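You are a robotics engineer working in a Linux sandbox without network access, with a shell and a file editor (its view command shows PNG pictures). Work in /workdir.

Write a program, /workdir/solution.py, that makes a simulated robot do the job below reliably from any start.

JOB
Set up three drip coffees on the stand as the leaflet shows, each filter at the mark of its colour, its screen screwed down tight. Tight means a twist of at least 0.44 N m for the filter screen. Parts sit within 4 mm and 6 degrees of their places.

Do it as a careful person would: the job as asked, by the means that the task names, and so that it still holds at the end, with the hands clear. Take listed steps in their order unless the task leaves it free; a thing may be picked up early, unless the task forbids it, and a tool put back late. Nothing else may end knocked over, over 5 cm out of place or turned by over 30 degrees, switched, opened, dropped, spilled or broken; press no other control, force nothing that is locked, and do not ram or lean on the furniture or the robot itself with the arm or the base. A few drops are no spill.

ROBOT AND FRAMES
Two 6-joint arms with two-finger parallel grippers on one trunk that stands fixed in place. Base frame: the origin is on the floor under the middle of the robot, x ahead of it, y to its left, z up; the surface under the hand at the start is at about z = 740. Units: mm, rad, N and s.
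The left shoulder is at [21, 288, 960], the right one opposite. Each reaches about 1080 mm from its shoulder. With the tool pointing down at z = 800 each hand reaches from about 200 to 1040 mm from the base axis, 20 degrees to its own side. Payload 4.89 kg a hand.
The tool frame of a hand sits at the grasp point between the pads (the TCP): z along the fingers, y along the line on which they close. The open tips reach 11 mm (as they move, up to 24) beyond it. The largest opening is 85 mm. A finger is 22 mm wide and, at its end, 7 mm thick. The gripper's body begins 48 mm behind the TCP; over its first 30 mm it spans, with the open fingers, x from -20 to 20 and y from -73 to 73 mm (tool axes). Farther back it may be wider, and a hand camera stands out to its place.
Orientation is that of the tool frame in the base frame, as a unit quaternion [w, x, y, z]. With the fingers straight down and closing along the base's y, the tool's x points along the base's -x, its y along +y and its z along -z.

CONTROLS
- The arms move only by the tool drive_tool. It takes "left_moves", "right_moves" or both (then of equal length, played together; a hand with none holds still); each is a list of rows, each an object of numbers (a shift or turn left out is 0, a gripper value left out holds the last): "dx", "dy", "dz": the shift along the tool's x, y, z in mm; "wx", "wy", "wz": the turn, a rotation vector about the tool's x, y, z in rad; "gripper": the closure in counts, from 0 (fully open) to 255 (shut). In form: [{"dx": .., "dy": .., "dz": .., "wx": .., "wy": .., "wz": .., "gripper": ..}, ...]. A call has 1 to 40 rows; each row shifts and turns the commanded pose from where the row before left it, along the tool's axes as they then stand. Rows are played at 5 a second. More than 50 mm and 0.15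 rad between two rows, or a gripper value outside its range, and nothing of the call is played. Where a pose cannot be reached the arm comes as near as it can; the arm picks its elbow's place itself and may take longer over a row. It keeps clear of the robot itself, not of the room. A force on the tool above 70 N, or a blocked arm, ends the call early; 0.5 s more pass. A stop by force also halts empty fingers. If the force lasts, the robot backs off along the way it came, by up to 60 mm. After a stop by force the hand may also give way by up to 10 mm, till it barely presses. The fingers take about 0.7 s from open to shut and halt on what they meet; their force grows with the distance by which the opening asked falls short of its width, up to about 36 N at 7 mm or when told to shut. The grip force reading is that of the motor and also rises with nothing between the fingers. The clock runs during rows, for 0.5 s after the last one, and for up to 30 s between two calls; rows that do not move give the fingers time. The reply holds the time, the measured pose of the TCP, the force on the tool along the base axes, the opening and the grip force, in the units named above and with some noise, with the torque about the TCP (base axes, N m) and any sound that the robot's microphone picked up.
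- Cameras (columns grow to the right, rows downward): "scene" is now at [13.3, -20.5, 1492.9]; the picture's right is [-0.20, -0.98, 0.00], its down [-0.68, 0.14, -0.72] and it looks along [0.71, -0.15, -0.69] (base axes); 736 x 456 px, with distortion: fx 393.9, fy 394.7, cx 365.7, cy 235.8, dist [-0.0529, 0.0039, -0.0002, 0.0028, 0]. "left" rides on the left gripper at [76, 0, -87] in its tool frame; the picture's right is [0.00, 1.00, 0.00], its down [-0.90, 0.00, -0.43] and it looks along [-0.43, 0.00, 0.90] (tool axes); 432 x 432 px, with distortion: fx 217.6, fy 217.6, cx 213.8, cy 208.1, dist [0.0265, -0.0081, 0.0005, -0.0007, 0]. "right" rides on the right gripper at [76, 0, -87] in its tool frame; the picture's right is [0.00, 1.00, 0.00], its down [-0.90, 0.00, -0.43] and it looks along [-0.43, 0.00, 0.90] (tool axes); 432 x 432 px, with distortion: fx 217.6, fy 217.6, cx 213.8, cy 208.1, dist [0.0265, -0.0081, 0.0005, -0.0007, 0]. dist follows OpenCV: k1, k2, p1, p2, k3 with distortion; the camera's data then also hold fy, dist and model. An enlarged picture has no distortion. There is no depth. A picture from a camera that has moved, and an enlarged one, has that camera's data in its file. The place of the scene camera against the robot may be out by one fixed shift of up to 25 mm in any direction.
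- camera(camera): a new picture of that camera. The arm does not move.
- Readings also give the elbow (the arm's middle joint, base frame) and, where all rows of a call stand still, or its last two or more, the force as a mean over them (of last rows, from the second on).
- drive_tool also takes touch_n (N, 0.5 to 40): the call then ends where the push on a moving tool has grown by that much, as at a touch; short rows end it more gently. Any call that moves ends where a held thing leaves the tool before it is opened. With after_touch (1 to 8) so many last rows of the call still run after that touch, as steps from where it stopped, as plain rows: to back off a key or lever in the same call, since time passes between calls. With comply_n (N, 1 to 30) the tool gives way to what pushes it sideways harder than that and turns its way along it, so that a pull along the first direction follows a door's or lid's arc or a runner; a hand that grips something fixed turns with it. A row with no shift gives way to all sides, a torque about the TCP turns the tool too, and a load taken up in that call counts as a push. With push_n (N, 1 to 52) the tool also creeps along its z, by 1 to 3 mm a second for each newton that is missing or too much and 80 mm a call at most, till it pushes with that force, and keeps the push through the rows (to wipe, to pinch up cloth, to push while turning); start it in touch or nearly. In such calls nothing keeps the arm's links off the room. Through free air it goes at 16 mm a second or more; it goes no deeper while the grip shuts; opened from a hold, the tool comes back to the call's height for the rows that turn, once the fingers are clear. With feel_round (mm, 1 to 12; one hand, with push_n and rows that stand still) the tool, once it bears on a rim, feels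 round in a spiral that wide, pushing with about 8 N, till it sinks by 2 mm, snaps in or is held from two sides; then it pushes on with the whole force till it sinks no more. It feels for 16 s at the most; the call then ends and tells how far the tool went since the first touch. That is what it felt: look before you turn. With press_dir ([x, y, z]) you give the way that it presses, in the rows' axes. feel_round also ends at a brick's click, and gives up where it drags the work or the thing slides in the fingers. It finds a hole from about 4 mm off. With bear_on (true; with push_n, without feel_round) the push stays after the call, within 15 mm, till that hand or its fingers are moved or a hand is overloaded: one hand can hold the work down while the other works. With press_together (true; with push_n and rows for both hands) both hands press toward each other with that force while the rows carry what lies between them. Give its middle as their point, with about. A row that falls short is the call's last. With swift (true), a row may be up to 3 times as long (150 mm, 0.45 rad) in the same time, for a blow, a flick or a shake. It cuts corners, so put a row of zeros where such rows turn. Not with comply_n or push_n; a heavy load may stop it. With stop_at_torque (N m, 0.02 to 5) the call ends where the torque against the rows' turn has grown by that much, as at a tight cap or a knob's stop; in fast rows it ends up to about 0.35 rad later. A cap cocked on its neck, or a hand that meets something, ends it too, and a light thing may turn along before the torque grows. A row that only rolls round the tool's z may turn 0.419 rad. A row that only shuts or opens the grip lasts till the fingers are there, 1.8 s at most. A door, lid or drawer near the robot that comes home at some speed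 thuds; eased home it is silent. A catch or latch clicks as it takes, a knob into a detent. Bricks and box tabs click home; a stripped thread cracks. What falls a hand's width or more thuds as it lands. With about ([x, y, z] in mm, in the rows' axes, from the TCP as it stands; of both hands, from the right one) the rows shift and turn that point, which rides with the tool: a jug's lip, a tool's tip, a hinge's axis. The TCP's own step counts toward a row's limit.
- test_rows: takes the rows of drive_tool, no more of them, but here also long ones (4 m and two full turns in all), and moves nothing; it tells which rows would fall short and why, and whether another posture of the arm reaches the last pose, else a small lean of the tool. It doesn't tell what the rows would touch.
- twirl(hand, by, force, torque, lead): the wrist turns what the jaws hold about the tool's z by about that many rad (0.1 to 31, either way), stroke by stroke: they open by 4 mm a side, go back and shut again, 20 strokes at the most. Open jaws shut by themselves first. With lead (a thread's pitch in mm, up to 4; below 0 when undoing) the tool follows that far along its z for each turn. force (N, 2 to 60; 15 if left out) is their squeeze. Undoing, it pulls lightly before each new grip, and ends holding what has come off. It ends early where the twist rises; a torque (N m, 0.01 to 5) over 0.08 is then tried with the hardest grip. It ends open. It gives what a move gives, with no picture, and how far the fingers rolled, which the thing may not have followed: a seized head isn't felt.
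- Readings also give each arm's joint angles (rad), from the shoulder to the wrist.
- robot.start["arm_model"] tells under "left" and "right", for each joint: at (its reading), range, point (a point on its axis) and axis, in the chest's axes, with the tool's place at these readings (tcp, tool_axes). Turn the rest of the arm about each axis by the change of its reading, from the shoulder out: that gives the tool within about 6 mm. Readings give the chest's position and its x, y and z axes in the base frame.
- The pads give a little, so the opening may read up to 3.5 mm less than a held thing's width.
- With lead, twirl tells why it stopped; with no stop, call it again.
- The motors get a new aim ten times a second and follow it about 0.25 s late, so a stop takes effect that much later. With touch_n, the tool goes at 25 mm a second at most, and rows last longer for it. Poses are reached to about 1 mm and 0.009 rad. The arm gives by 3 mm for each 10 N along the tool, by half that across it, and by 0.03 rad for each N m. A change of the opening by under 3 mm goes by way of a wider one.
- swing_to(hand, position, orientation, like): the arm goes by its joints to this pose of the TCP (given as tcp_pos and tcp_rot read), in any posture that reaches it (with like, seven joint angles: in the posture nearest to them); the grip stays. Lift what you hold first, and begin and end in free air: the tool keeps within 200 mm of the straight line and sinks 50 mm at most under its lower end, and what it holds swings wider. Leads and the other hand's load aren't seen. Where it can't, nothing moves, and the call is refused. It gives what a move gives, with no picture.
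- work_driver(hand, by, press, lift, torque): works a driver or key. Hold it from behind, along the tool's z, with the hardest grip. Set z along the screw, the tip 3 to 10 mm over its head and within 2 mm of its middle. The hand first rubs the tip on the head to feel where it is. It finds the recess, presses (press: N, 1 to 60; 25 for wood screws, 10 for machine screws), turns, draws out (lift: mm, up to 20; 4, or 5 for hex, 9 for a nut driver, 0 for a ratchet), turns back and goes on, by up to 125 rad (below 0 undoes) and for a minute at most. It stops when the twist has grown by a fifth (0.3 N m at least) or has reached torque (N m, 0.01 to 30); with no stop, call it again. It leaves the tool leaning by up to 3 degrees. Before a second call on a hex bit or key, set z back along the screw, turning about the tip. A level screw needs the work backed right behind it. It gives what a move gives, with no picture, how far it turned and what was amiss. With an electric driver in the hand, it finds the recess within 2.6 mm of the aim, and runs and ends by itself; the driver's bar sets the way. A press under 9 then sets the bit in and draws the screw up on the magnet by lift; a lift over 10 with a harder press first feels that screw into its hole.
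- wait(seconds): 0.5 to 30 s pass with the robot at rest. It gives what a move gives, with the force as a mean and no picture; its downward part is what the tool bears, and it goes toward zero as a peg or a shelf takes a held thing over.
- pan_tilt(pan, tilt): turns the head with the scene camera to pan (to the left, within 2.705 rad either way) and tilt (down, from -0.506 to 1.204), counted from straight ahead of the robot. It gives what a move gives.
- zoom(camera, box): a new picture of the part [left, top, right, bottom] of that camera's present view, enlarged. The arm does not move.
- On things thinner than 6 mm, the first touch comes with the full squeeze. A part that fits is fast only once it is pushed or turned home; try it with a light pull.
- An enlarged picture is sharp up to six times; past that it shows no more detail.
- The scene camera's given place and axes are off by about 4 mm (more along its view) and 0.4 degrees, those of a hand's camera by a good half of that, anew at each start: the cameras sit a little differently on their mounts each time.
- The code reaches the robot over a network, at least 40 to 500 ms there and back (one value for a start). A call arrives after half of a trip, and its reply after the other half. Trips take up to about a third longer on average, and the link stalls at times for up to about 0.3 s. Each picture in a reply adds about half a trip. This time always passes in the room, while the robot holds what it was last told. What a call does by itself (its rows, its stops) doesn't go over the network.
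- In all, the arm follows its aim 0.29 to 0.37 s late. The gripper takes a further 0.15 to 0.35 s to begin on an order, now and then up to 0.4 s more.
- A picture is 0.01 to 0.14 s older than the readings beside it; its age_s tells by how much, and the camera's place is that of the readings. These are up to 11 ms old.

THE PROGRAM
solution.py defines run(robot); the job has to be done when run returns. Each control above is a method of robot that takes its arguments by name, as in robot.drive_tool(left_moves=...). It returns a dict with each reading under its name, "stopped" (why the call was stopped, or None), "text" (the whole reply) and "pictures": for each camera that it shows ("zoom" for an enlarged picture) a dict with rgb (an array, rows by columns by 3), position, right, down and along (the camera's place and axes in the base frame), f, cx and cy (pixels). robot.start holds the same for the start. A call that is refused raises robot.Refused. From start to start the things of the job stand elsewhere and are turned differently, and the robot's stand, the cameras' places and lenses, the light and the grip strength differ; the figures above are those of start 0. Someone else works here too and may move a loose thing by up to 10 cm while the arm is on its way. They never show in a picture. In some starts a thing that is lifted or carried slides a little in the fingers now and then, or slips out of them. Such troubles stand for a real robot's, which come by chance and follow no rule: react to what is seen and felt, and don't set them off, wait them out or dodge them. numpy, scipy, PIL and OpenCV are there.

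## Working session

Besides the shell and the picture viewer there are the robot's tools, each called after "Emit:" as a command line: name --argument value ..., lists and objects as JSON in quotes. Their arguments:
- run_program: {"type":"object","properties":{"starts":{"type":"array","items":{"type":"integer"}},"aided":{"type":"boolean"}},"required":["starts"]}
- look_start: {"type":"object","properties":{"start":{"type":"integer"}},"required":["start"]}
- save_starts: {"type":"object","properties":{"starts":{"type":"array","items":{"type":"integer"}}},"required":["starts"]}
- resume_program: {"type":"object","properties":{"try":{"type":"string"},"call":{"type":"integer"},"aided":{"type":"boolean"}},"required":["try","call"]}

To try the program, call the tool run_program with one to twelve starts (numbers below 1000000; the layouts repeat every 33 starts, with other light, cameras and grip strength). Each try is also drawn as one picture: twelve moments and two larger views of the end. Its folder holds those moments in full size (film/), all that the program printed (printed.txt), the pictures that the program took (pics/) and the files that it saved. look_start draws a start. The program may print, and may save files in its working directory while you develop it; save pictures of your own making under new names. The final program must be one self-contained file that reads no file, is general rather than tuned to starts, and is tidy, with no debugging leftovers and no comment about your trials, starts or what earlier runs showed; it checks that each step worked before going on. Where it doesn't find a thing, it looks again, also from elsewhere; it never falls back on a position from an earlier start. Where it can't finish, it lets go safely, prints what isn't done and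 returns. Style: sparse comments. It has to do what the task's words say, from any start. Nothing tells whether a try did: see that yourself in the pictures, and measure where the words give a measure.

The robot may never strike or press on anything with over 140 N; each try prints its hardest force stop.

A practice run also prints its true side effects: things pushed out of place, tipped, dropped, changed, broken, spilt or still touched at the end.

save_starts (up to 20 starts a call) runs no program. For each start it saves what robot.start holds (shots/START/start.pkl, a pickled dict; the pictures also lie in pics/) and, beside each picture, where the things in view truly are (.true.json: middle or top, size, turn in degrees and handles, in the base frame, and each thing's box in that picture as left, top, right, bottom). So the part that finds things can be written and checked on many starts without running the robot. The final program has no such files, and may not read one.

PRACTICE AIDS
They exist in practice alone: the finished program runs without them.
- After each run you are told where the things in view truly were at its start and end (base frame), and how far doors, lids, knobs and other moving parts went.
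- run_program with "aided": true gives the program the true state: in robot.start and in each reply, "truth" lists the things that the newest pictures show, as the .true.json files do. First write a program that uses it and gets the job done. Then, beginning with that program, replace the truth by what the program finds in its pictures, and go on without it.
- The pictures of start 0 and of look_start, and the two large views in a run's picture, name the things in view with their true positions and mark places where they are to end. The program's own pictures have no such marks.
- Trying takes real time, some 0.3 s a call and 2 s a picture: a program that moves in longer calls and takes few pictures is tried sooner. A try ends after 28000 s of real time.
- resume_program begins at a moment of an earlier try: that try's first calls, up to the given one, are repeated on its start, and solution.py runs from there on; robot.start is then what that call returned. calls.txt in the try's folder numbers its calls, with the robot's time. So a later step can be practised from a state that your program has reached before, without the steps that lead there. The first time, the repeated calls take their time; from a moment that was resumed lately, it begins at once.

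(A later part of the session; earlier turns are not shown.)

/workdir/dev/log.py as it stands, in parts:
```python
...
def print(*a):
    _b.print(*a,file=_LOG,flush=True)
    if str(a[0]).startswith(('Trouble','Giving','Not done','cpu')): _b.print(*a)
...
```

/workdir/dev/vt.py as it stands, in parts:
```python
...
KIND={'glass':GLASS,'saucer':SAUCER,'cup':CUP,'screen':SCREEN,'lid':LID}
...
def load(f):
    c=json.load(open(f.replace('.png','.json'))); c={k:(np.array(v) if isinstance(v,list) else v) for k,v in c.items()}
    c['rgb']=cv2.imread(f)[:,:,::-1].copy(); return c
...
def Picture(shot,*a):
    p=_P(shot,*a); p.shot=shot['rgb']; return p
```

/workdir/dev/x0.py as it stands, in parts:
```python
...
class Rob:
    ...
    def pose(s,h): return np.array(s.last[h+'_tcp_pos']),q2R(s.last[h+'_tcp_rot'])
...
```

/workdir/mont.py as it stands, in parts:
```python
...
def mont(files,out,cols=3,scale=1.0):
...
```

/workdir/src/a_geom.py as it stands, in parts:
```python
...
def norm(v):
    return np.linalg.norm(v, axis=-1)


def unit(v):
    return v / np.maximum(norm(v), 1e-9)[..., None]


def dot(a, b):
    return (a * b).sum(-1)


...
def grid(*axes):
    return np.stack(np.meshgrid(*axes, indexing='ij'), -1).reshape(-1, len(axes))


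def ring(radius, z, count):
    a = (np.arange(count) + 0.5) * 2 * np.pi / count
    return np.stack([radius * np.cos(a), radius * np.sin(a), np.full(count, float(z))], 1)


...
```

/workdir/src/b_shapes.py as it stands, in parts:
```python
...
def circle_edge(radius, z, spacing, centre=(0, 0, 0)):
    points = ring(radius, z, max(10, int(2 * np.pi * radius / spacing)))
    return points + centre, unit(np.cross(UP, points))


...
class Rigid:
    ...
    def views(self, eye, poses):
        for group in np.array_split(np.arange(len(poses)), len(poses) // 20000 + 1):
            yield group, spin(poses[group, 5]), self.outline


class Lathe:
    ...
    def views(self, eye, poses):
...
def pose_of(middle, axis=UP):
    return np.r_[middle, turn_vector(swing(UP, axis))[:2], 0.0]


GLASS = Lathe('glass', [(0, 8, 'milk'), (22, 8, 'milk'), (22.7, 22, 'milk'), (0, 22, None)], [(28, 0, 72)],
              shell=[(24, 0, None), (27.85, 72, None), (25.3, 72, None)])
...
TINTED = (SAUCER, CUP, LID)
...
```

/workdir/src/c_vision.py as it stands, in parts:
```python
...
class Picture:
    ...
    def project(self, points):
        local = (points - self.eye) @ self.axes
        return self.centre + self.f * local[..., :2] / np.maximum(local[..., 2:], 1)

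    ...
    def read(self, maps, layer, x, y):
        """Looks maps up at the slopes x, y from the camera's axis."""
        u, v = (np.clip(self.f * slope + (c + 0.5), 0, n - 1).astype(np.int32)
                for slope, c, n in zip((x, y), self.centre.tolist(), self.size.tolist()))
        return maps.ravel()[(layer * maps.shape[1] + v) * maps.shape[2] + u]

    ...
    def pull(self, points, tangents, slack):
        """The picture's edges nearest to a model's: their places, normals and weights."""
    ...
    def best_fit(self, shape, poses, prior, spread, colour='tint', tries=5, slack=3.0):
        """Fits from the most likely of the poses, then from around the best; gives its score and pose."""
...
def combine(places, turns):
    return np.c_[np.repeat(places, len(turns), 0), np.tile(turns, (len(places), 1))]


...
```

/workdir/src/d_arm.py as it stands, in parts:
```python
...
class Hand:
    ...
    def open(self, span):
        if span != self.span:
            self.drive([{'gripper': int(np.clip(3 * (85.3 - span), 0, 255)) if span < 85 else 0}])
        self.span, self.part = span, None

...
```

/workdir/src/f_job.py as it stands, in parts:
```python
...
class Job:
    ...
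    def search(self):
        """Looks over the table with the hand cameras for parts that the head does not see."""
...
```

```bash
cd /workdir; cat mont.py; python mont.py pics/a.png 3 1 runs/018_start11/pics/04[0-9]_zoom.png runs/018_start11/pics/05[0-4]_zoom.png runs/018_start11/pics/07[5-7]_zoom.png runs/018_start11/pics/1[56][09]_zoom.png; ls runs/018_start11/pics/0[45]*png
```

```text
import sys,glob
from PIL import Image, ImageDraw
def mont(files,out,cols=3,scale=1.0):
    ims=[Image.open(f).convert('RGB') for f in files]
    w=int(max(i.width for i in ims)*scale);h=int(max(i.height for i in ims)*scale)
    rows=(len(ims)+cols-1)//cols
    M=Image.new('RGB',(w*cols,h*rows))
    for k,i in enumerate(ims):
        i=i.resize((int(i.width*scale),int(i.height*scale)),Image.LANCZOS)
        ImageDraw.Draw(i).text((3,3),files[k].split('/')[-1],fill=(255,255,0))
        M.paste(i,((k%cols)*w,(k//cols)*h))
    M.save(out)
if __name__=='__main__':
    mont(sys.argv[4:],sys.argv[1],int(sys.argv[2]),float(sys.argv[3]))
runs/018_start11/pics/043_zoom.png
runs/018_start11/pics/044_zoom.png
runs/018_start11/pics/053_zoom.png
runs/018_start11/pics/055_zoom.pngTraceback (most recent call last):
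  File "/workdir/mont.py", line 14, in <module>
    mont(sys.argv[4:],sys.argv[1],int(sys.argv[2]),float(sys.argv[3]))
    ~~~~^^^^^^^^^^^^^^^^^^^^^^^^^^^^^^^^^^^^^^^^^^^^^^^^^^^^^^^^^^^^^^
  File "/workdir/mont.py", line 4, in mont
    ims=[Image.open(f).convert('RGB') for f in files]
         ~~~~~~~~~~^^^
    fp = builtins.open(filename, "rb")
FileNotFoundError: [Errno 2] No such file or directory: 'runs/018_start11/pics/07[5-7]_zoom.png'
```

```bash
cd /workdir; P=runs/018_start11/pics; ls $P | grep png | sed -n 18,40p | tr '\n' ' '; python mont.py pics/a.png 3 1 $P/043_zoom.png $P/044_zoom.png $P/053_zoom.png $P/078_zoom.png $P/098_zoom.png runs/018_start16/pics/09[2-9]_zoom.png; grep -v "  tw " runs/018_start16/log.txt | cut -c1-170 | sed -n 24,45p
```

```text
053_zoom.png 055_zoom.png 067_zoom.png 071_zoom.png 072_zoom.png 080_zoom.png 083_zoom.png 094_zoom.png 099_zoom.png 100_zoom.png 107_zoom.png 109_zoom.png 1122_zoom.png 1123_zoom.png 1124_zoom.png 1125_zoom.png 117_zoom.png 122_zoom.png 123_zoom.png 137_zoom.png 139_zoom.png 150_zoom.png 154_zoom.png   187/ 422 #73 PICK glass [943. 156. 781.] left head 315 lean 20
  #78 measure glass 0.72 [934.4 154.8 779.6] moved [-0.6  0.1 -2.6] tilt 0.7 truth d=[-0.6 -0.2 -4.4] tilt 0
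    feel left False short [-0.8  0.1 -0.1] F [0.6, 0.1, -0.5]
  227/ 465 #82 PLACE glass [ 853.8 -159.7  788. ] 2 head 300
  stand [847.22 -65.97 752.     0.     0.     4.7 ] truth d=[0.2 0.  0. ] tilt 0
  #86 measure glass 0.67 [ 855.3 -160.4  815. ] moved [0.  0.2 1.9] tilt 0.3 truth d=[ 0.3  0.6 -3. ] tilt 1
    held [-5.9 -0.1 25.5] [ 19.2  -0.5 -54. ] open 53.4
    aim [-0.21  0.12]
    feel left False short [ 0.3 -0.3  1.7] F [-0.5, 0.4, 1.1]
  #91 measure glass 0.67 [ 852.8 -160.1  814.2] moved [-0.2  0.8 -0.1] tilt 1.0 truth d=[-1.2  1.9 -2.8] tilt 1
    held [-6.6 -0.3 25.4] [ 20.5  -0.5 -53.5] open 53.4
    aim [-0.24 -0.23]
    feel left True short [ 0.1 -0.4  6.6] F [0.0, 0.7, 0.2]
  #96 measure glass 0.79 [ 853.3 -160.5  789.6] moved [-0.7 -0.4  0.8] tilt 5.8 truth d=[ 0.3 -0.5 -0.4] tilt 5
Trouble: the glass does not sit right
  257/ 566 #103 stand [847.22 -65.97 752.     0.     0.     4.7 ] ['red', 'gold', 'blue'] table [659.34 -65.52   0.  ] leaflet [ 1.0342e+03 -3.9740e+01  3.0000e-02] board
  truth []
  257/ 567 #103 PICK glass [1047.  281.  781.] left head 330 lean 30
  #107 measure glass 0.75 [1048.8  281.8  775.4] moved [ 6.4 -0.7 -3.9] tilt 0.8 truth d=[ 0.8 -0.2 -0.6] tilt 0
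    feel left False short [ 0.   0.  -0.5] F [-0.2, 0.0, 0.7]
  295/ 625 #111 PLACE glass [ 853.7 -160.1  788. ] 2 head 300
Trouble: the stand is not where it wasTraceback (most recent call last):
  File "/workdir/mont.py", line 14, in <module>
    mont(sys.argv[4:],sys.argv[1],int(sys.argv[2]),float(sys.argv[3]))
    ~~~~^^^^^^^^^^^^^^^^^^^^^^^^^^^^^^^^^^^^^^^^^^^^^^^^^^^^^^^^^^^^^^
  File "/workdir/mont.py", line 4, in mont
    ims=[Image.open(f).convert('RGB') for f in files]
         ~~~~~~~~~~^^^
    fp = builtins.open(filename, "rb")
FileNotFoundError: [Errno 2] No such file or directory: 'runs/018_start11/pics/078_zoom.png'
```

View /workdir/pics/a.png

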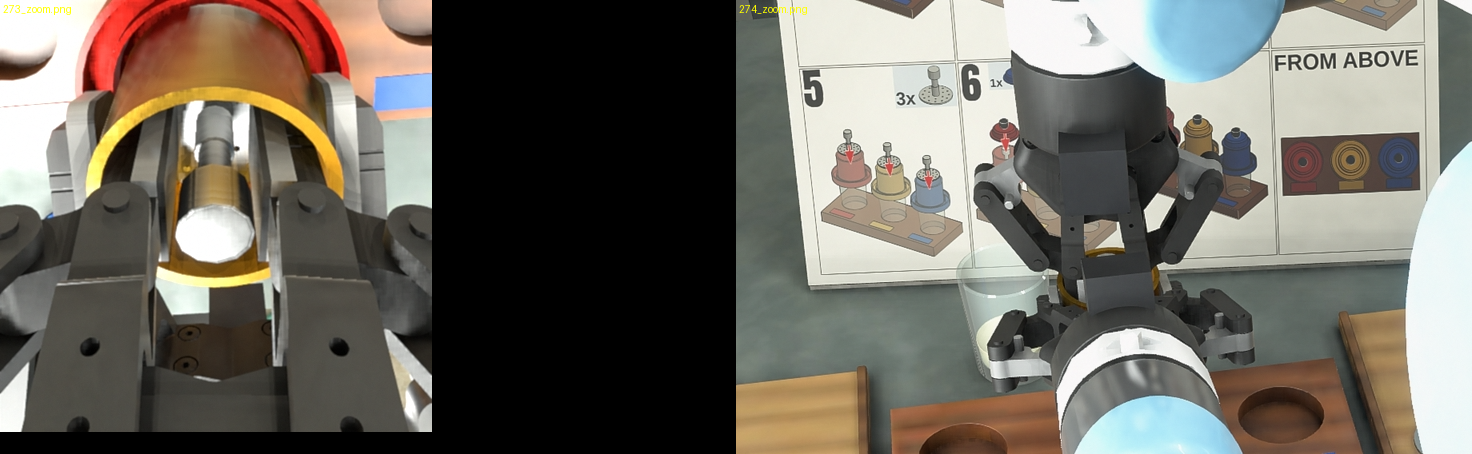

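```bash
cd /workdir; cat > dev/ds.py <<'EOF'
"""Dataset of close-ups from logged runs."""
import re,glob,os,json,pickle,numpy as np
from PIL import Image
def vec(s): return np.array([float(x) for x in s.split()])
def shot(f):
    d=json.load(open(f[:-3]+'json')); d['rgb']=np.array(Image.open(f).convert('RGB')); return d
def items(pattern='/workdir/runs/0[12][781]_*/'):
    for d in sorted(glob.glob(pattern)):
        if not os.path.exists(d+'room.pkl') or not os.path.exists(d+'log.txt'): continue
        calls=[int(l.split()[0]) for l in open(d+'calls.txt') if l.split() and l.split()[-1]=='zoom']
        pics=sorted(glob.glob(d+'pics/*_zoom.png'),key=lambda f:int(os.path.basename(f).split('_')[0]))
        pic=dict(zip(calls,pics)); room=pickle.load(open(d+'room.pkl','rb'))
        L=open(d+'log.txt').read().split('\n'); side=None; ctx=None; lean=0
        for i,l in enumerate(L):
            m=re.search(r'PICK (.*?) \[.*\] (\w+) head (\S+) lean (\S+)',l)
            if m: side,ctx,lean,name=m[2],'pick',float(m[4]),m[1]
            m=re.search(r'PLACE (.*?) \[(.*)\] (\w+) head',l)
            if m: ctx='place'; goal=vec(m[2]); well=m[3]; name=m[1]; felt=False
            if 'REVIEW' in l: ctx='review'
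            if 'feel' in l: felt=True
            m=re.match(r'\s+#(\d+) measure (.*?) (\d\.\d\d) \[(.*?)\] moved \[(.*?)\] tilt (\S+) truth d=\[(.*?)\] tilt (\d+)',l)
            if m and ctx!='review':
                kind=ctx if ctx=='pick' else 'held' if 'held' in L[i+1] else 'check' if felt else 'seat'
                est=vec(m[4])
                yield dict(run=d.split('/')[-2],n=int(m[1]),file=pic.get(int(m[1])),name=m[2],score=float(m[3]),est=est,prior=est-vec(m[5]),tilt=float(m[6]),
                    truth=est-vec(m[7]),ttilt=int(m[8]),kind=kind,lean=lean,mount=room['mounts'][side],goal=goal if ctx=='place' else None,well=well if ctx=='place' else None,line=i,L=L)
EOF
python - <<'EOF'
import sys; sys.path.insert(0,'/workdir/dev')
from ds import *
I=list(items()); print(len(I))
last=None
for it in I:
    if it['kind']=='pick': last=it
    elif it['kind']=='held' and last is not None:
        mv=it['est']-it['prior']; sl=mv[2]-(it['est']-it['truth'])[2]+(last['est']-last['truth'])[2]
        if abs(sl)>1.6 or it['ttilt']>2: print(it['run'],it['n'],it['name'],'lean',it['lean'],'slide z %.1f'%sl,'xy',np.round(it['truth']-it['prior'],1)[:2],'tilt',it['ttilt'],'pick tilt',last['ttilt'])
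        last=None
import collections
for kind in('pick','held','check','seat'):
  for nm in('glass','saucer','cup','screen','lid'):
    E=np.array([it['est']-it['truth'] for it in I if it['kind']==kind and nm in it['name']])
    if len(E): print(kind,nm,len(E),'z mean %.1f sd %.1f min %.1f max %.1f'%(E[:,2].mean(),E[:,2].std(),E[:,2].min(),E[:,2].max()),'xy rms %.2f max %.1f'%(np.sqrt((E[:,:2]**2).sum(1).mean()),np.linalg.norm(E[:,:2],axis=1).max()))
EOF
```

```text
710
018_start11 139 red saucer lean 0.0 slide z 2.0 xy [ 0.5 -0.7] tilt 4 pick tilt 0
018_start11 161 blue saucer lean 0.0 slide z 1.3 xy [-0.3  0.2] tilt 4 pick tilt 21
018_start5 141 gold saucer lean 10.0 slide z 0.8 xy [ 0.4 -0.3] tilt 8 pick tilt 0
018_start8 771 screen lean 10.0 slide z 7.9 xy [-1.3 -1.7] tilt 0 pick tilt 0
018_start9 145 blue saucer lean 30.0 slide z 0.2 xy [ 0.3 -0.6] tilt 8 pick tilt 0
018_start9 188 red saucer lean 0.0 slide z 1.0 xy [-0.1 -0.2] tilt 39 pick tilt 0
pick glass 53 z mean -1.0 sd 2.2 min -4.4 max 13.8 xy rms 2.17 max 14.4
pick saucer 43 z mean -10.4 sd 26.9 min -81.7 max 1.1 xy rms 25.91 max 75.0
pick cup 31 z mean -0.7 sd 0.5 min -1.4 max 0.2 xy rms 1.00 max 1.6
pick screen 28 z mean 0.5 sd 0.3 min 0.1 max 0.9 xy rms 0.66 max 1.2
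pick lid 1 z mean 0.3 sd 0.0 min 0.3 max 0.3 xy rms 0.63 max 0.6
held glass 56 z mean -1.2 sd 0.9 min -3.4 max 0.2 xy rms 1.00 max 2.7
held saucer 56 z mean -0.2 sd 1.7 min -12.6 max 0.6 xy rms 1.26 max 7.7
held cup 30 z mean -0.4 sd 0.4 min -1.2 max 0.4 xy rms 1.09 max 2.0
held screen 181 z mean -22.2 sd 28.9 min -67.2 max 50.6 xy rms 24.53 max 46.7
held lid 1 z mean 0.0 sd 0.0 min 0.0 max 0.0 xy rms 0.22 max 0.2
check glass 50 z mean -0.8 sd 0.8 min -4.0 max 0.3 xy rms 1.00 max 2.8
check saucer 35 z mean -0.1 sd 0.5 min -2.3 max 1.1 xy rms 0.73 max 1.4
check cup 30 z mean -0.3 sd 0.5 min -1.1 max 0.4 xy rms 0.84 max 1.7
check screen 24 z mean -2.9 sd 17.9 min -88.0 max 5.1 xy rms 2.66 max 8.6
check lid 1 z mean -0.1 sd 0.0 min -0.1 max -0.1 xy rms 1.20 max 1.2
seat glass 35 z mean -0.5 sd 0.3 min -1.2 max 0.0 xy rms 0.92 max 1.8
seat saucer 29 z mean -0.1 sd 0.2 min -0.6 max 0.4 xy rms 0.61 max 1.3
seat cup 26 z mean -2.3 sd 11.2 min -58.1 max 0.3 xy rms 8.91 max 45.3
```

```bash
cd /workdir; grep -v "  tw " runs/018_start9/log.txt | cut -c1-150 | sed -n '/#1[78][0-9] PICK red saucer/,+32p'; python - <<'EOF'
import sys; sys.path.insert(0,'/workdir/dev'); sys.path.insert(0,'/workdir')
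from ds import *
from mont import mont
I=list(items())
S=[it for it in I if (it['run'],it['n']) in [('018_start11',42),('018_start11',52),('018_start11',159),('018_start16',91),('018_start16',96),('018_start11',75)] or it['run']=='018_start9' and 176<it['n']<200]
print([(it['run'],it['n'],it['kind']) for it in S])
mont([it['file'] for it in S],'/workdir/pics/a.png',4,0.9)
EOF
```

```text
  387/ 831 #174 PICK red saucer [815. 245. 757.] left head 210 lean 0
  #178 measure red saucer 0.78 [815.6 245.1 757.4] moved [0.1 0.5 1.2] tilt 45.0 truth d=[0.6 0.1 0.4] tilt 0
    aim [ 0.18 -0.18]
    feel left False short [0.5 0.7 0.4] F [0.2, -1.0, 0.7]
  411/ 869 #184 PLACE red saucer [856.5  29.1 826.5] 0 head 240
  #186 measure glass 0.79 [856.9  29.5 787.3] moved [ 0.4  0.3 -0.7] tilt 0.9 truth d=[-0.1  0.5 -0.7] tilt 0
  #188 measure red saucer 0.16 [858.4  21.3 836.4] moved [  0.3  -7.9 -12. ] tilt 24.9 truth d=[  0.4  -7.7 -12.6] tilt 39
    held [ 1.2  0.  10.1] [ -0.2   0.  -57.3] open 79.9
    aim [0.22 0.1 ]
    feel left True short [-0.9 -0.2  8.7] F [0.4, -0.4, -0.6]
  #195 measure red saucer 0.84 [857.1  30.7 849.2] moved [ 0.3  0.8 -0.1] tilt 8.4 truth d=[-0.9 -0.3 -0.8] tilt 8
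    held [ 0.4  0.2 10.2] [ -8.    0.7 -56.7] open 79.9
    aim [-0.22 -0.07]
    feel left True short [-0.6 -0.8  4.8] F [0.2, 0.4, 1.5]
  #200 measure red saucer 0.89 [856.3  28.6 826.1] moved [-0.1 -0.1 -0.2] tilt 0.2 truth d=[-0.7 -0.4 -0.9] tilt 0
  435/ 926 #200 PICK red cup [ 687. -318.  768.] right head 45 lean 10
  #205 measure red cup 0.91 [ 691.3 -320.   764.6] moved [-0.2 -0.3 -0.2] tilt 0.8 truth d=[-0.7 -1.  -0.4] tilt 0
    feel right False short [-0.3 -0.3  0.7] F [0.4, 0.4, -0.7]
  460/ 951 #209 PLACE red cup [856.1  28.4 852. ] 0 head 60
  #211 measure red saucer 0.80 [856.7  28.6 827. ] moved [0.6 0.2 0.5] tilt 0.7 truth d=[-0.3 -0.4 -0. ] tilt 0
  #213 measure red cup 0.86 [858.1  28.7 874. ] moved [-0.1 -0.2  0.2] tilt 0.1 truth d=[-0.9 -0.3 -1. ] tilt 1
    held [-2.1  0.  21.1] [ 10.    0.2 -56.4] open 54.4
    aim [0.26 0.09]
    feel right True short [ 0.9 -0.1  4.6] F [0.8, 1.5, 0.9]
  #218 measure red cup 0.89 [857.7  28.7 852.1] moved [0.3 0.3 0.2] tilt 0.3 truth d=[-0.3 -0.3  0.1] tilt 0
  475/ 983 #218 PICK gold cup [ 676. -474.  768.] right head 30 lean 0
  #222 measure gold cup 0.84 [ 681.2 -478.1  764.4] moved [-0.6 -0.5 -0.5] tilt 0.9 truth d=[-0.8 -1.1 -0.6] tilt 0
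    feel right False short [0.1 0.4 1.9] F [0.6, 0.2, 0.6]
  492/1006 #226 PLACE gold cup [859.7 -65.9 852. ] 1 head 60
  #228 measure gold saucer 0.84 [859.5 -66.3 827.1] moved [-0.2 -0.4  0.6] tilt 0.1 truth d=[-0.5 -0.3  0.1] tilt 0
  #230 measure gold cup 0.67 [859.9 -67.8 874.3] moved [-0.3 -0.6  0.5] tilt 0.9 truth d=[-1.1 -0.8 -0.7] tilt 1
    held [-1.5  0.  20.8] [  0.5   0.4 -57.3] open 53.9
    aim [ 0.24 -0.11]
[('018_start11', 42, 'held'), ('018_start11', 52, 'check'), ('018_start11', 75, 'check'), ('018_start11', 159, 'seat'), ('018_start16', 91, 'held'), ('018_start16', 96, 'check'), ('018_start9', 178, 'pick'), ('018_start9', 186, 'seat'), ('018_start9', 188, 'held'), ('018_start9', 195, 'held')]
```

View /workdir/pics/a.png

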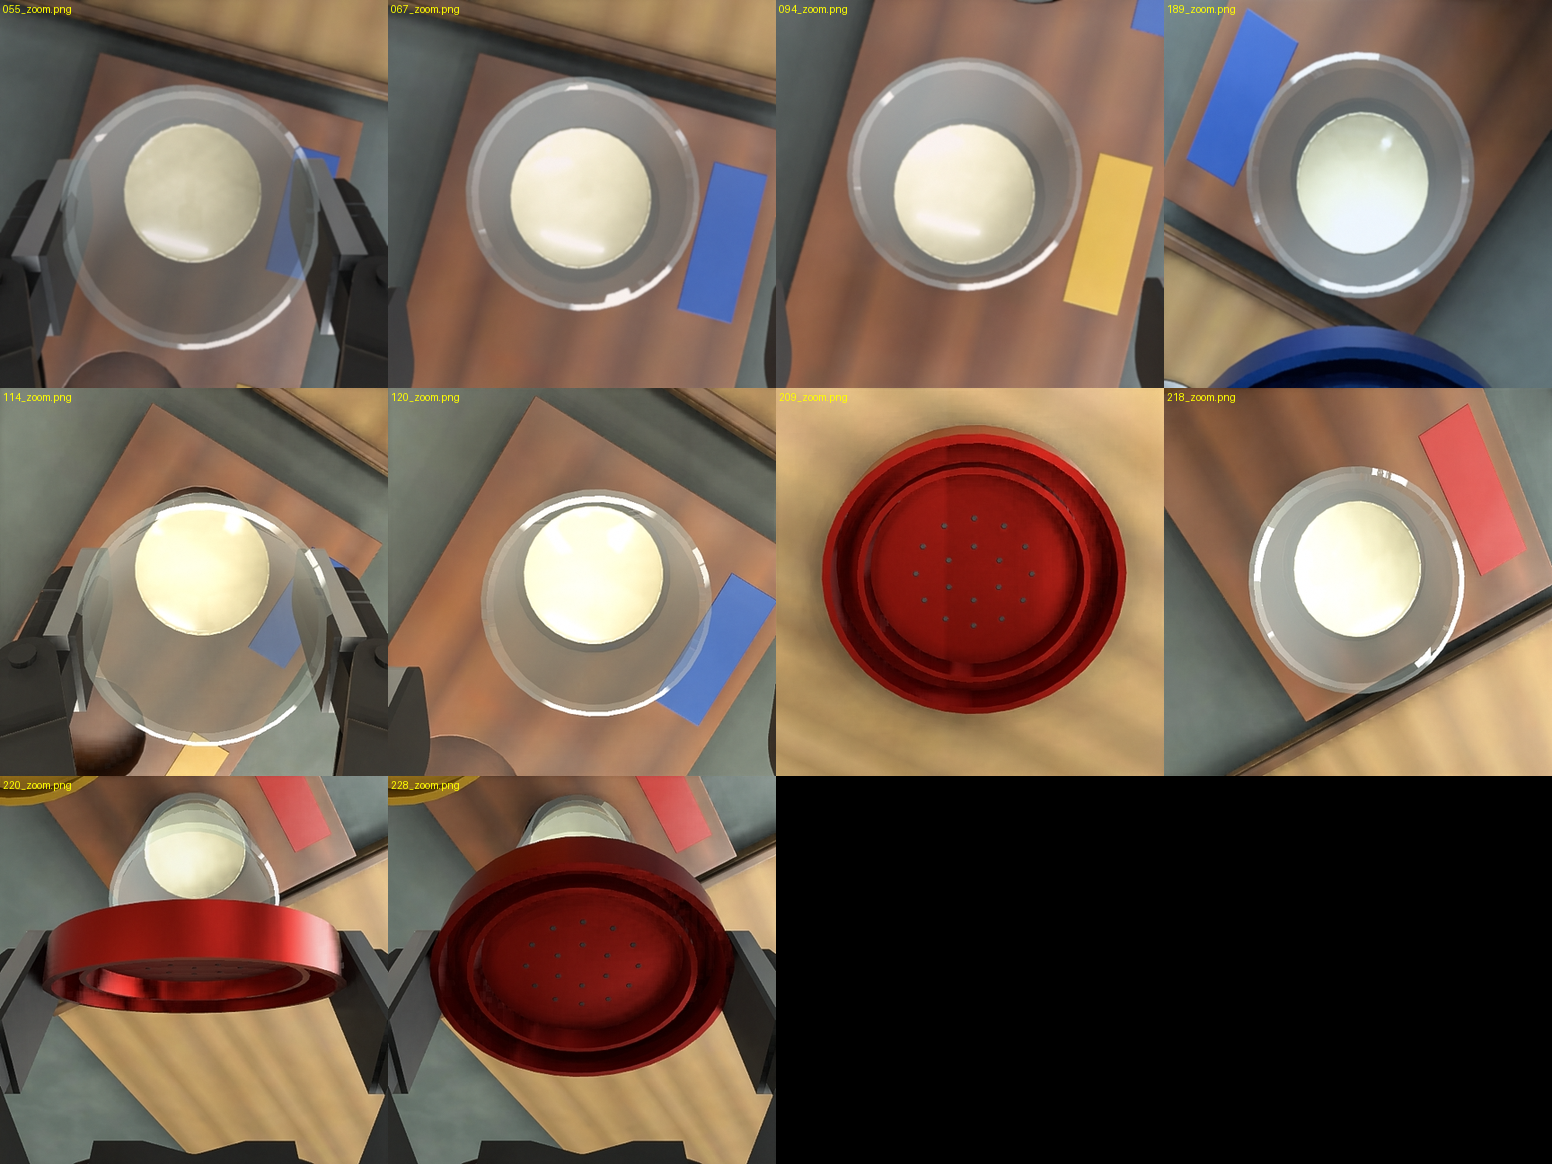

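```bash
cd /workdir; cat dev/vt.py; cat > dev/ov.py <<'EOF'
import sys; sys.path.insert(0,'/workdir/dev'); sys.path.insert(0,'/workdir')
from mock import *
from ds import items,shot
from PIL import Image
def shape_of(it): 
    s=KIND[it['name'].split()[-1]]; return s,(it['name'].split()[0] if s in TINTED else 'tint')
def draw(sh,P,shape,pose,k=2,col=(0,255,0)):
    im=cv2.resize(sh['rgb'],None,fx=k,fy=k,interpolation=cv2.INTER_CUBIC)
    for u,v in P.edges: im[int(k*v+k/2),int(k*u+k/2)]=(255,0,255)
    _,(fr,),(pts,_,_,_)=next(shape.views(P.eye,pose[None]))
    for u,v in P.project(pose[:3]+pts@fr.T): cv2.circle(im,(int(k*u+k/2),int(k*v+k/2)),2,col,-1)
    return im
def save(ims,cols,f='/workdir/pics/a.png'):
    while len(ims)%cols: ims.append(0*ims[0])
    Image.fromarray(np.vstack([np.hstack(ims[i:i+cols]) for i in range(0,len(ims),cols)])).save(f)
EOF
python - <<'EOF'
import sys; sys.path.insert(0,'/workdir/dev')
from ov import *
I=list(items())
S=[it for it in I if (it['run'],it['n']) in [('018_start11',42),('018_start11',52),('018_start16',91),('018_start2',0)]]+[it for it in I if it['name']=='glass' and it['kind']=='check' and (it['est']-it['truth'])[2]<-3]
ims=[]
for it in S[:4]:
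    sh=shot(it['file']); P=Picture(sh,it['mount'])
    p=pose_of(it['truth'])
    poses=combine(p[:3]+grid([-1,0,1],[-1,0,1],[0]),np.r_[np.zeros((1,3)),ring(.04,0,8),ring(.087,0,12)])
    s,q=P.best_fit(GLASS,poses,p,np.array([1,1,.5,.3,.3,1e-3]),tries=8,slack=1.5)
    print(it['run'],it['n'],it['kind'],'logged',it['score'],np.round(it['est']-it['truth'],1),it['tilt'],'| near truth %.2f'%s,np.round(q[:3]-it['truth'],1),np.round(np.degrees(q[3:5]),1),it['ttilt'])
    ims.append(draw(sh,P,GLASS,q))
save(ims,2)
EOF
```

```text
import sys,pickle,json,time,glob
sys.path.insert(0,'/workdir')
from solution import *
import solution as S
KIND={'glass':GLASS,'saucer':SAUCER,'cup':CUP,'screen':SCREEN,'lid':LID}
def kind(name):
    sh=KIND.get(name.split()[-1]); c=name.split()[0]
    return sh,(c if c in COLOURS else 'tint')
def load(f):
    c=json.load(open(f.replace('.png','.json'))); c={k:(np.array(v) if isinstance(v,list) else v) for k,v in c.items()}
    c['rgb']=cv2.imread(f)[:,:,::-1].copy(); return c
def draw(pic,items,s=2,edges=False):
    im=np.clip(pic.shot,0,255).astype(np.uint8)[:,:,::-1].copy()
    if edges:
        e=np.round(pic.edges).astype(int); im[e[:,1],e[:,0]]=(255,0,255)
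    im=cv2.resize(im,None,fx=s,fy=s,interpolation=cv2.INTER_CUBIC)
    for shape,pose,label in items:
        _,(fr,),(pts,_,_,_)=next(shape.views(pic.eye,pose[None]))
        for p in (pic.project(pose[:3]+pts@fr.T)+.5)*s-.5: cv2.circle(im,(int(round(p[0])),int(round(p[1]))),1,(0,255,0),-1)
        p=pic.project(pose[:3])*s; cv2.putText(im,label,(int(p[0]),int(p[1])),0,.45,(0,255,255),1)
    return im
_P=Picture
def Picture(shot,*a):
    p=_P(shot,*a); p.shot=shot['rgb']; return p
018_start11 42 held logged 0.73 [-0.5  0.1 -3.3] 1.0 | near truth 0.73 [-0.5 -0.1 -0.3] [1.4 1. ] 1
018_start11 52 check logged 0.68 [-2.6  0.9 -0.1] 1.9 | near truth 0.77 [-0.9 -0.3 -0.3] [-4.  -3.3] 5
018_start16 91 held logged 0.67 [-1.2  1.9 -2.8] 1.0 | near truth 0.76 [-0.1  0.3 -0.9] [0.7 0.1] 1
018_start2 70 check logged 0.74 [-1.2  0.9 -3.5] 0.5 | near truth 0.76 [ 0.7 -1.3  0. ] [-2.  -1.3] 0
```

View /workdir/pics/a.png

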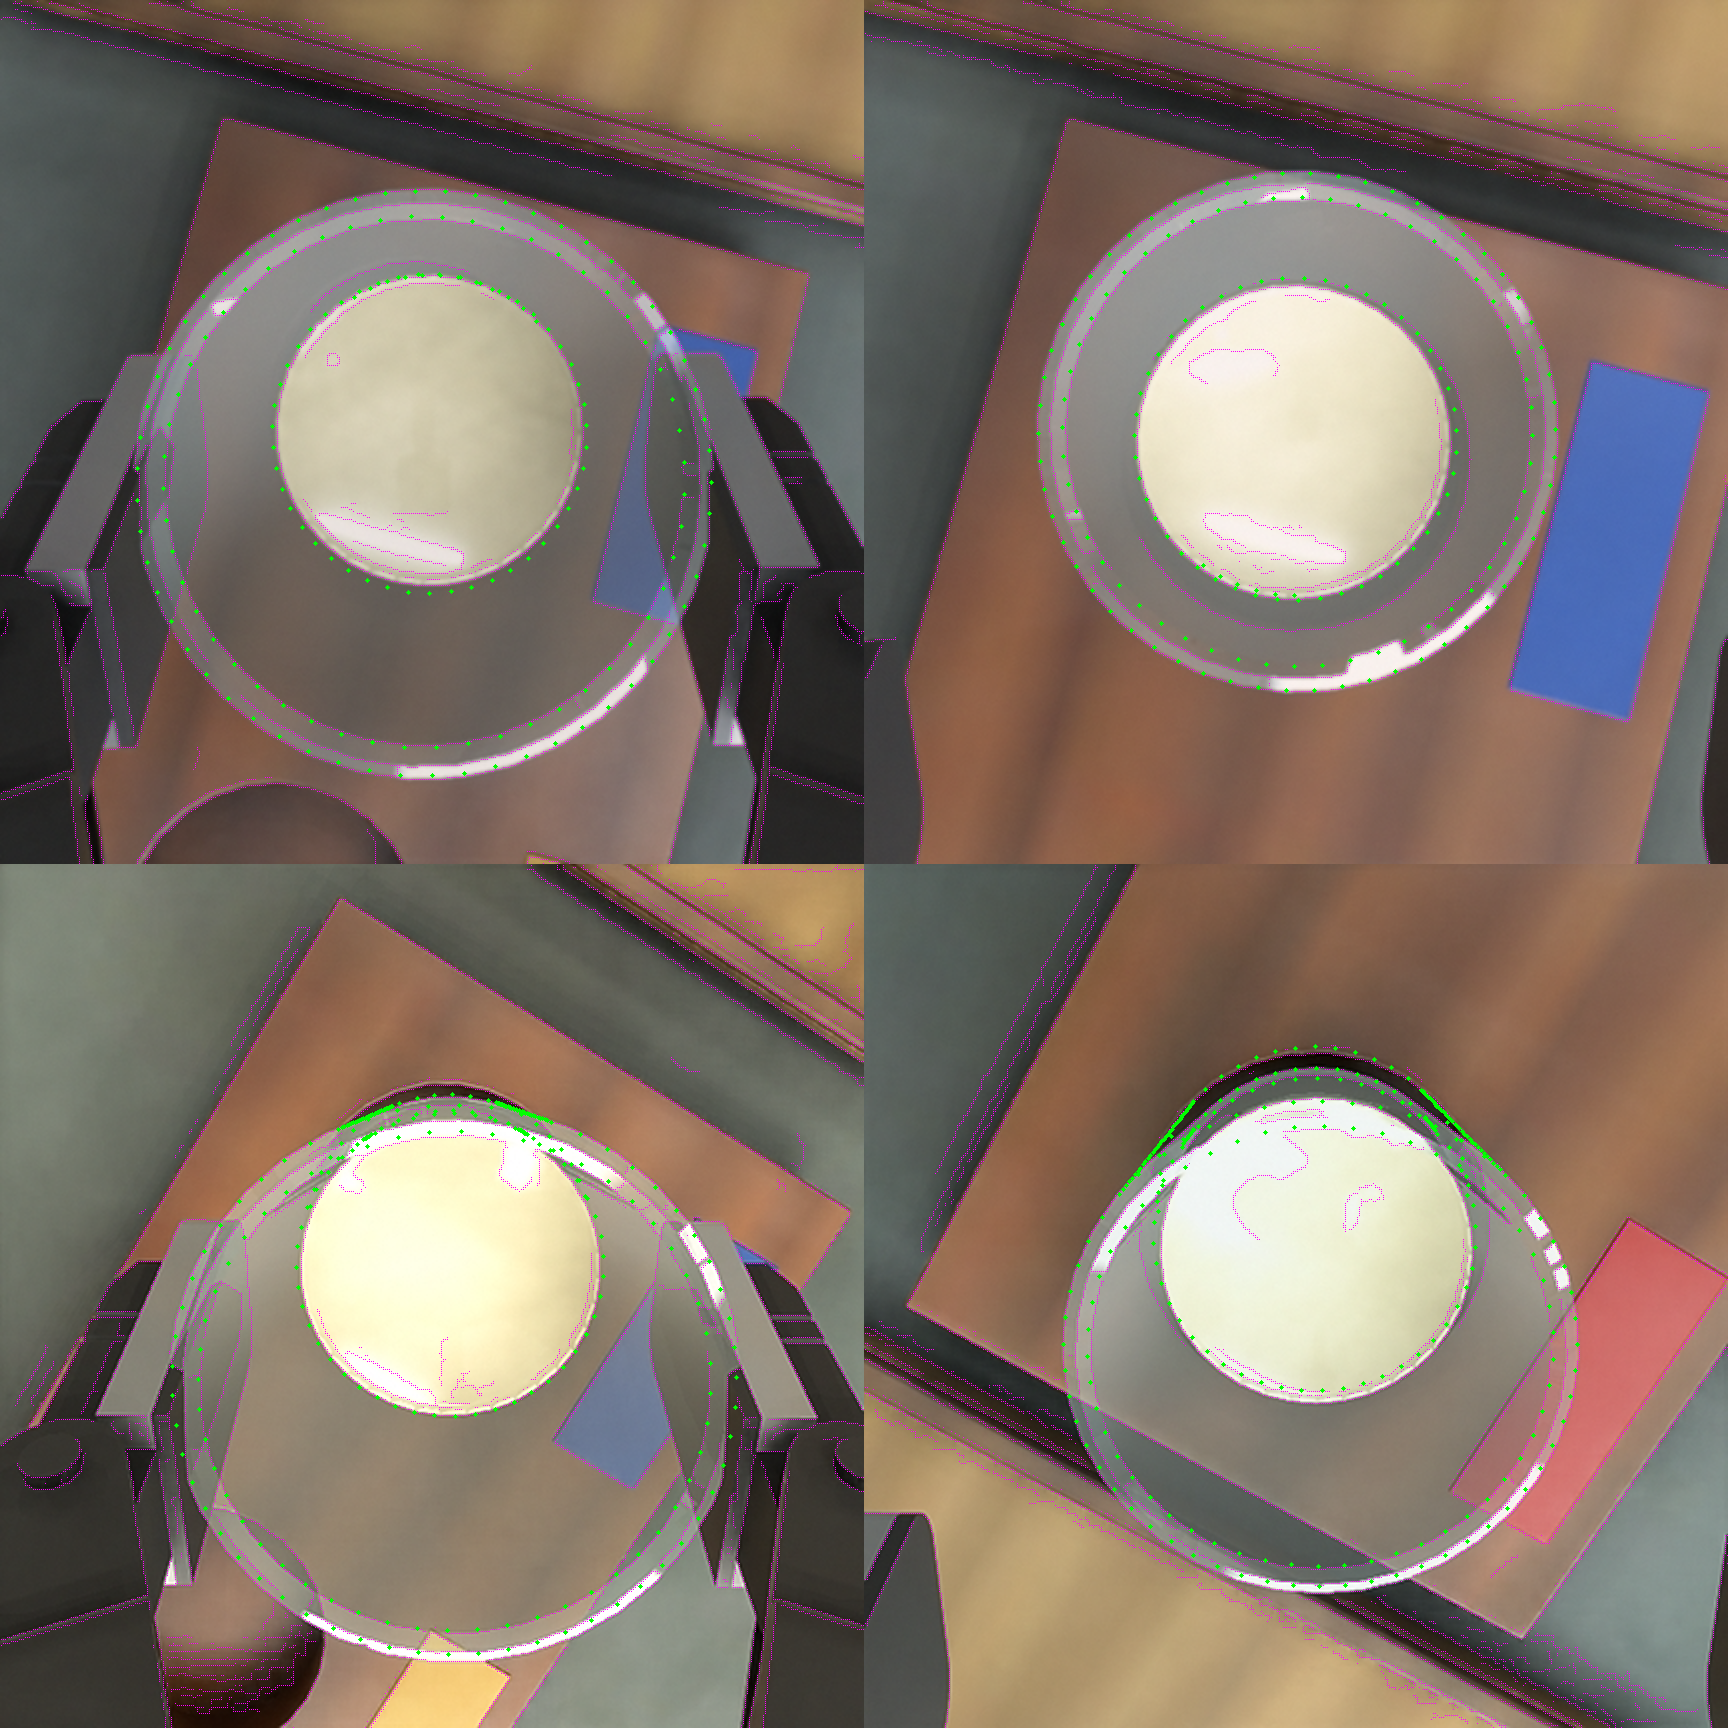

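```bash
cd /workdir; cat > dev/radii.py <<'EOF'
import sys; sys.path.insert(0,'/workdir/dev')
from ov import *
I=[it for it in items() if it['name']=='glass' and it['ttilt']==0 and it['kind'] in('check','seat','pick') and norm(it['est']-it['truth'])<5][::2]
data=[]
for it in I:
    P=Picture(shot(it['file']),it['mount']); P.paints=None; P.gaps=None
    data.append((P,np.r_[it['truth'][:2],round(it['truth'][2])-36]))
C=np.array([[27.85,72],[25.3,72],[22.0,22]]); off=np.zeros((len(data),2))
for slack in(1.2,.8,.5,.35,.3,.3):
    M=[]
    for (P,f),o in zip(data,off):
        row=[]
        for r,z in C:
            pts,t=circle_edge(r,z,2.0,f+np.r_[o,0]); u=unit((pts-f-np.r_[o,0])*(1,1,0))
            row.append((u,)+P.pull(pts,t,slack))
        M.append(row)
    def res(x):
        out=[]
        c=np.array([[x[0],72],[x[1],72],[x[2],x[3]]])
        for (P,f),o,row in zip(data,x[4:].reshape(-1,2),M):
            for (r,z),(u,tg,n,w) in zip(c,row):
                out.append(np.sqrt(w)*dot(tg-P.project(f+np.r_[o,z]+r*u),n))
        return np.concatenate(out)
    x=least_squares(res,np.r_[C[0,0],C[1,0],C[2],off.ravel()],loss='soft_l1').x
    C=np.array([[x[0],72],[x[1],72],[x[2],x[3]]]); off=x[4:].reshape(-1,2)
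    print(slack,np.round(x[:4],2),np.round(off.mean(0),2),np.round(off.std(0),2))
EOF
time python dev/radii.py
```

```text
1.2 [27.91 25.09 21.99 22.03] [-0.01  0.05] [0.23 0.24]
0.8 [27.96 25.   22.02 21.9 ] [-0.03  0.07] [0.34 0.36]
0.5 [27.98 24.98 22.04 21.82] [-0.04  0.07] [0.38 0.4 ]
0.35 [27.98 24.97 22.05 21.78] [-0.04  0.07] [0.39 0.42]
0.3 [27.99 24.97 22.05 21.77] [-0.04  0.07] [0.4  0.42]
0.3 [27.99 24.97 22.05 21.77] [-0.05  0.07] [0.4  0.42]
real	1m35.725s
user	1m42.696s
sys	0m2.712s
```

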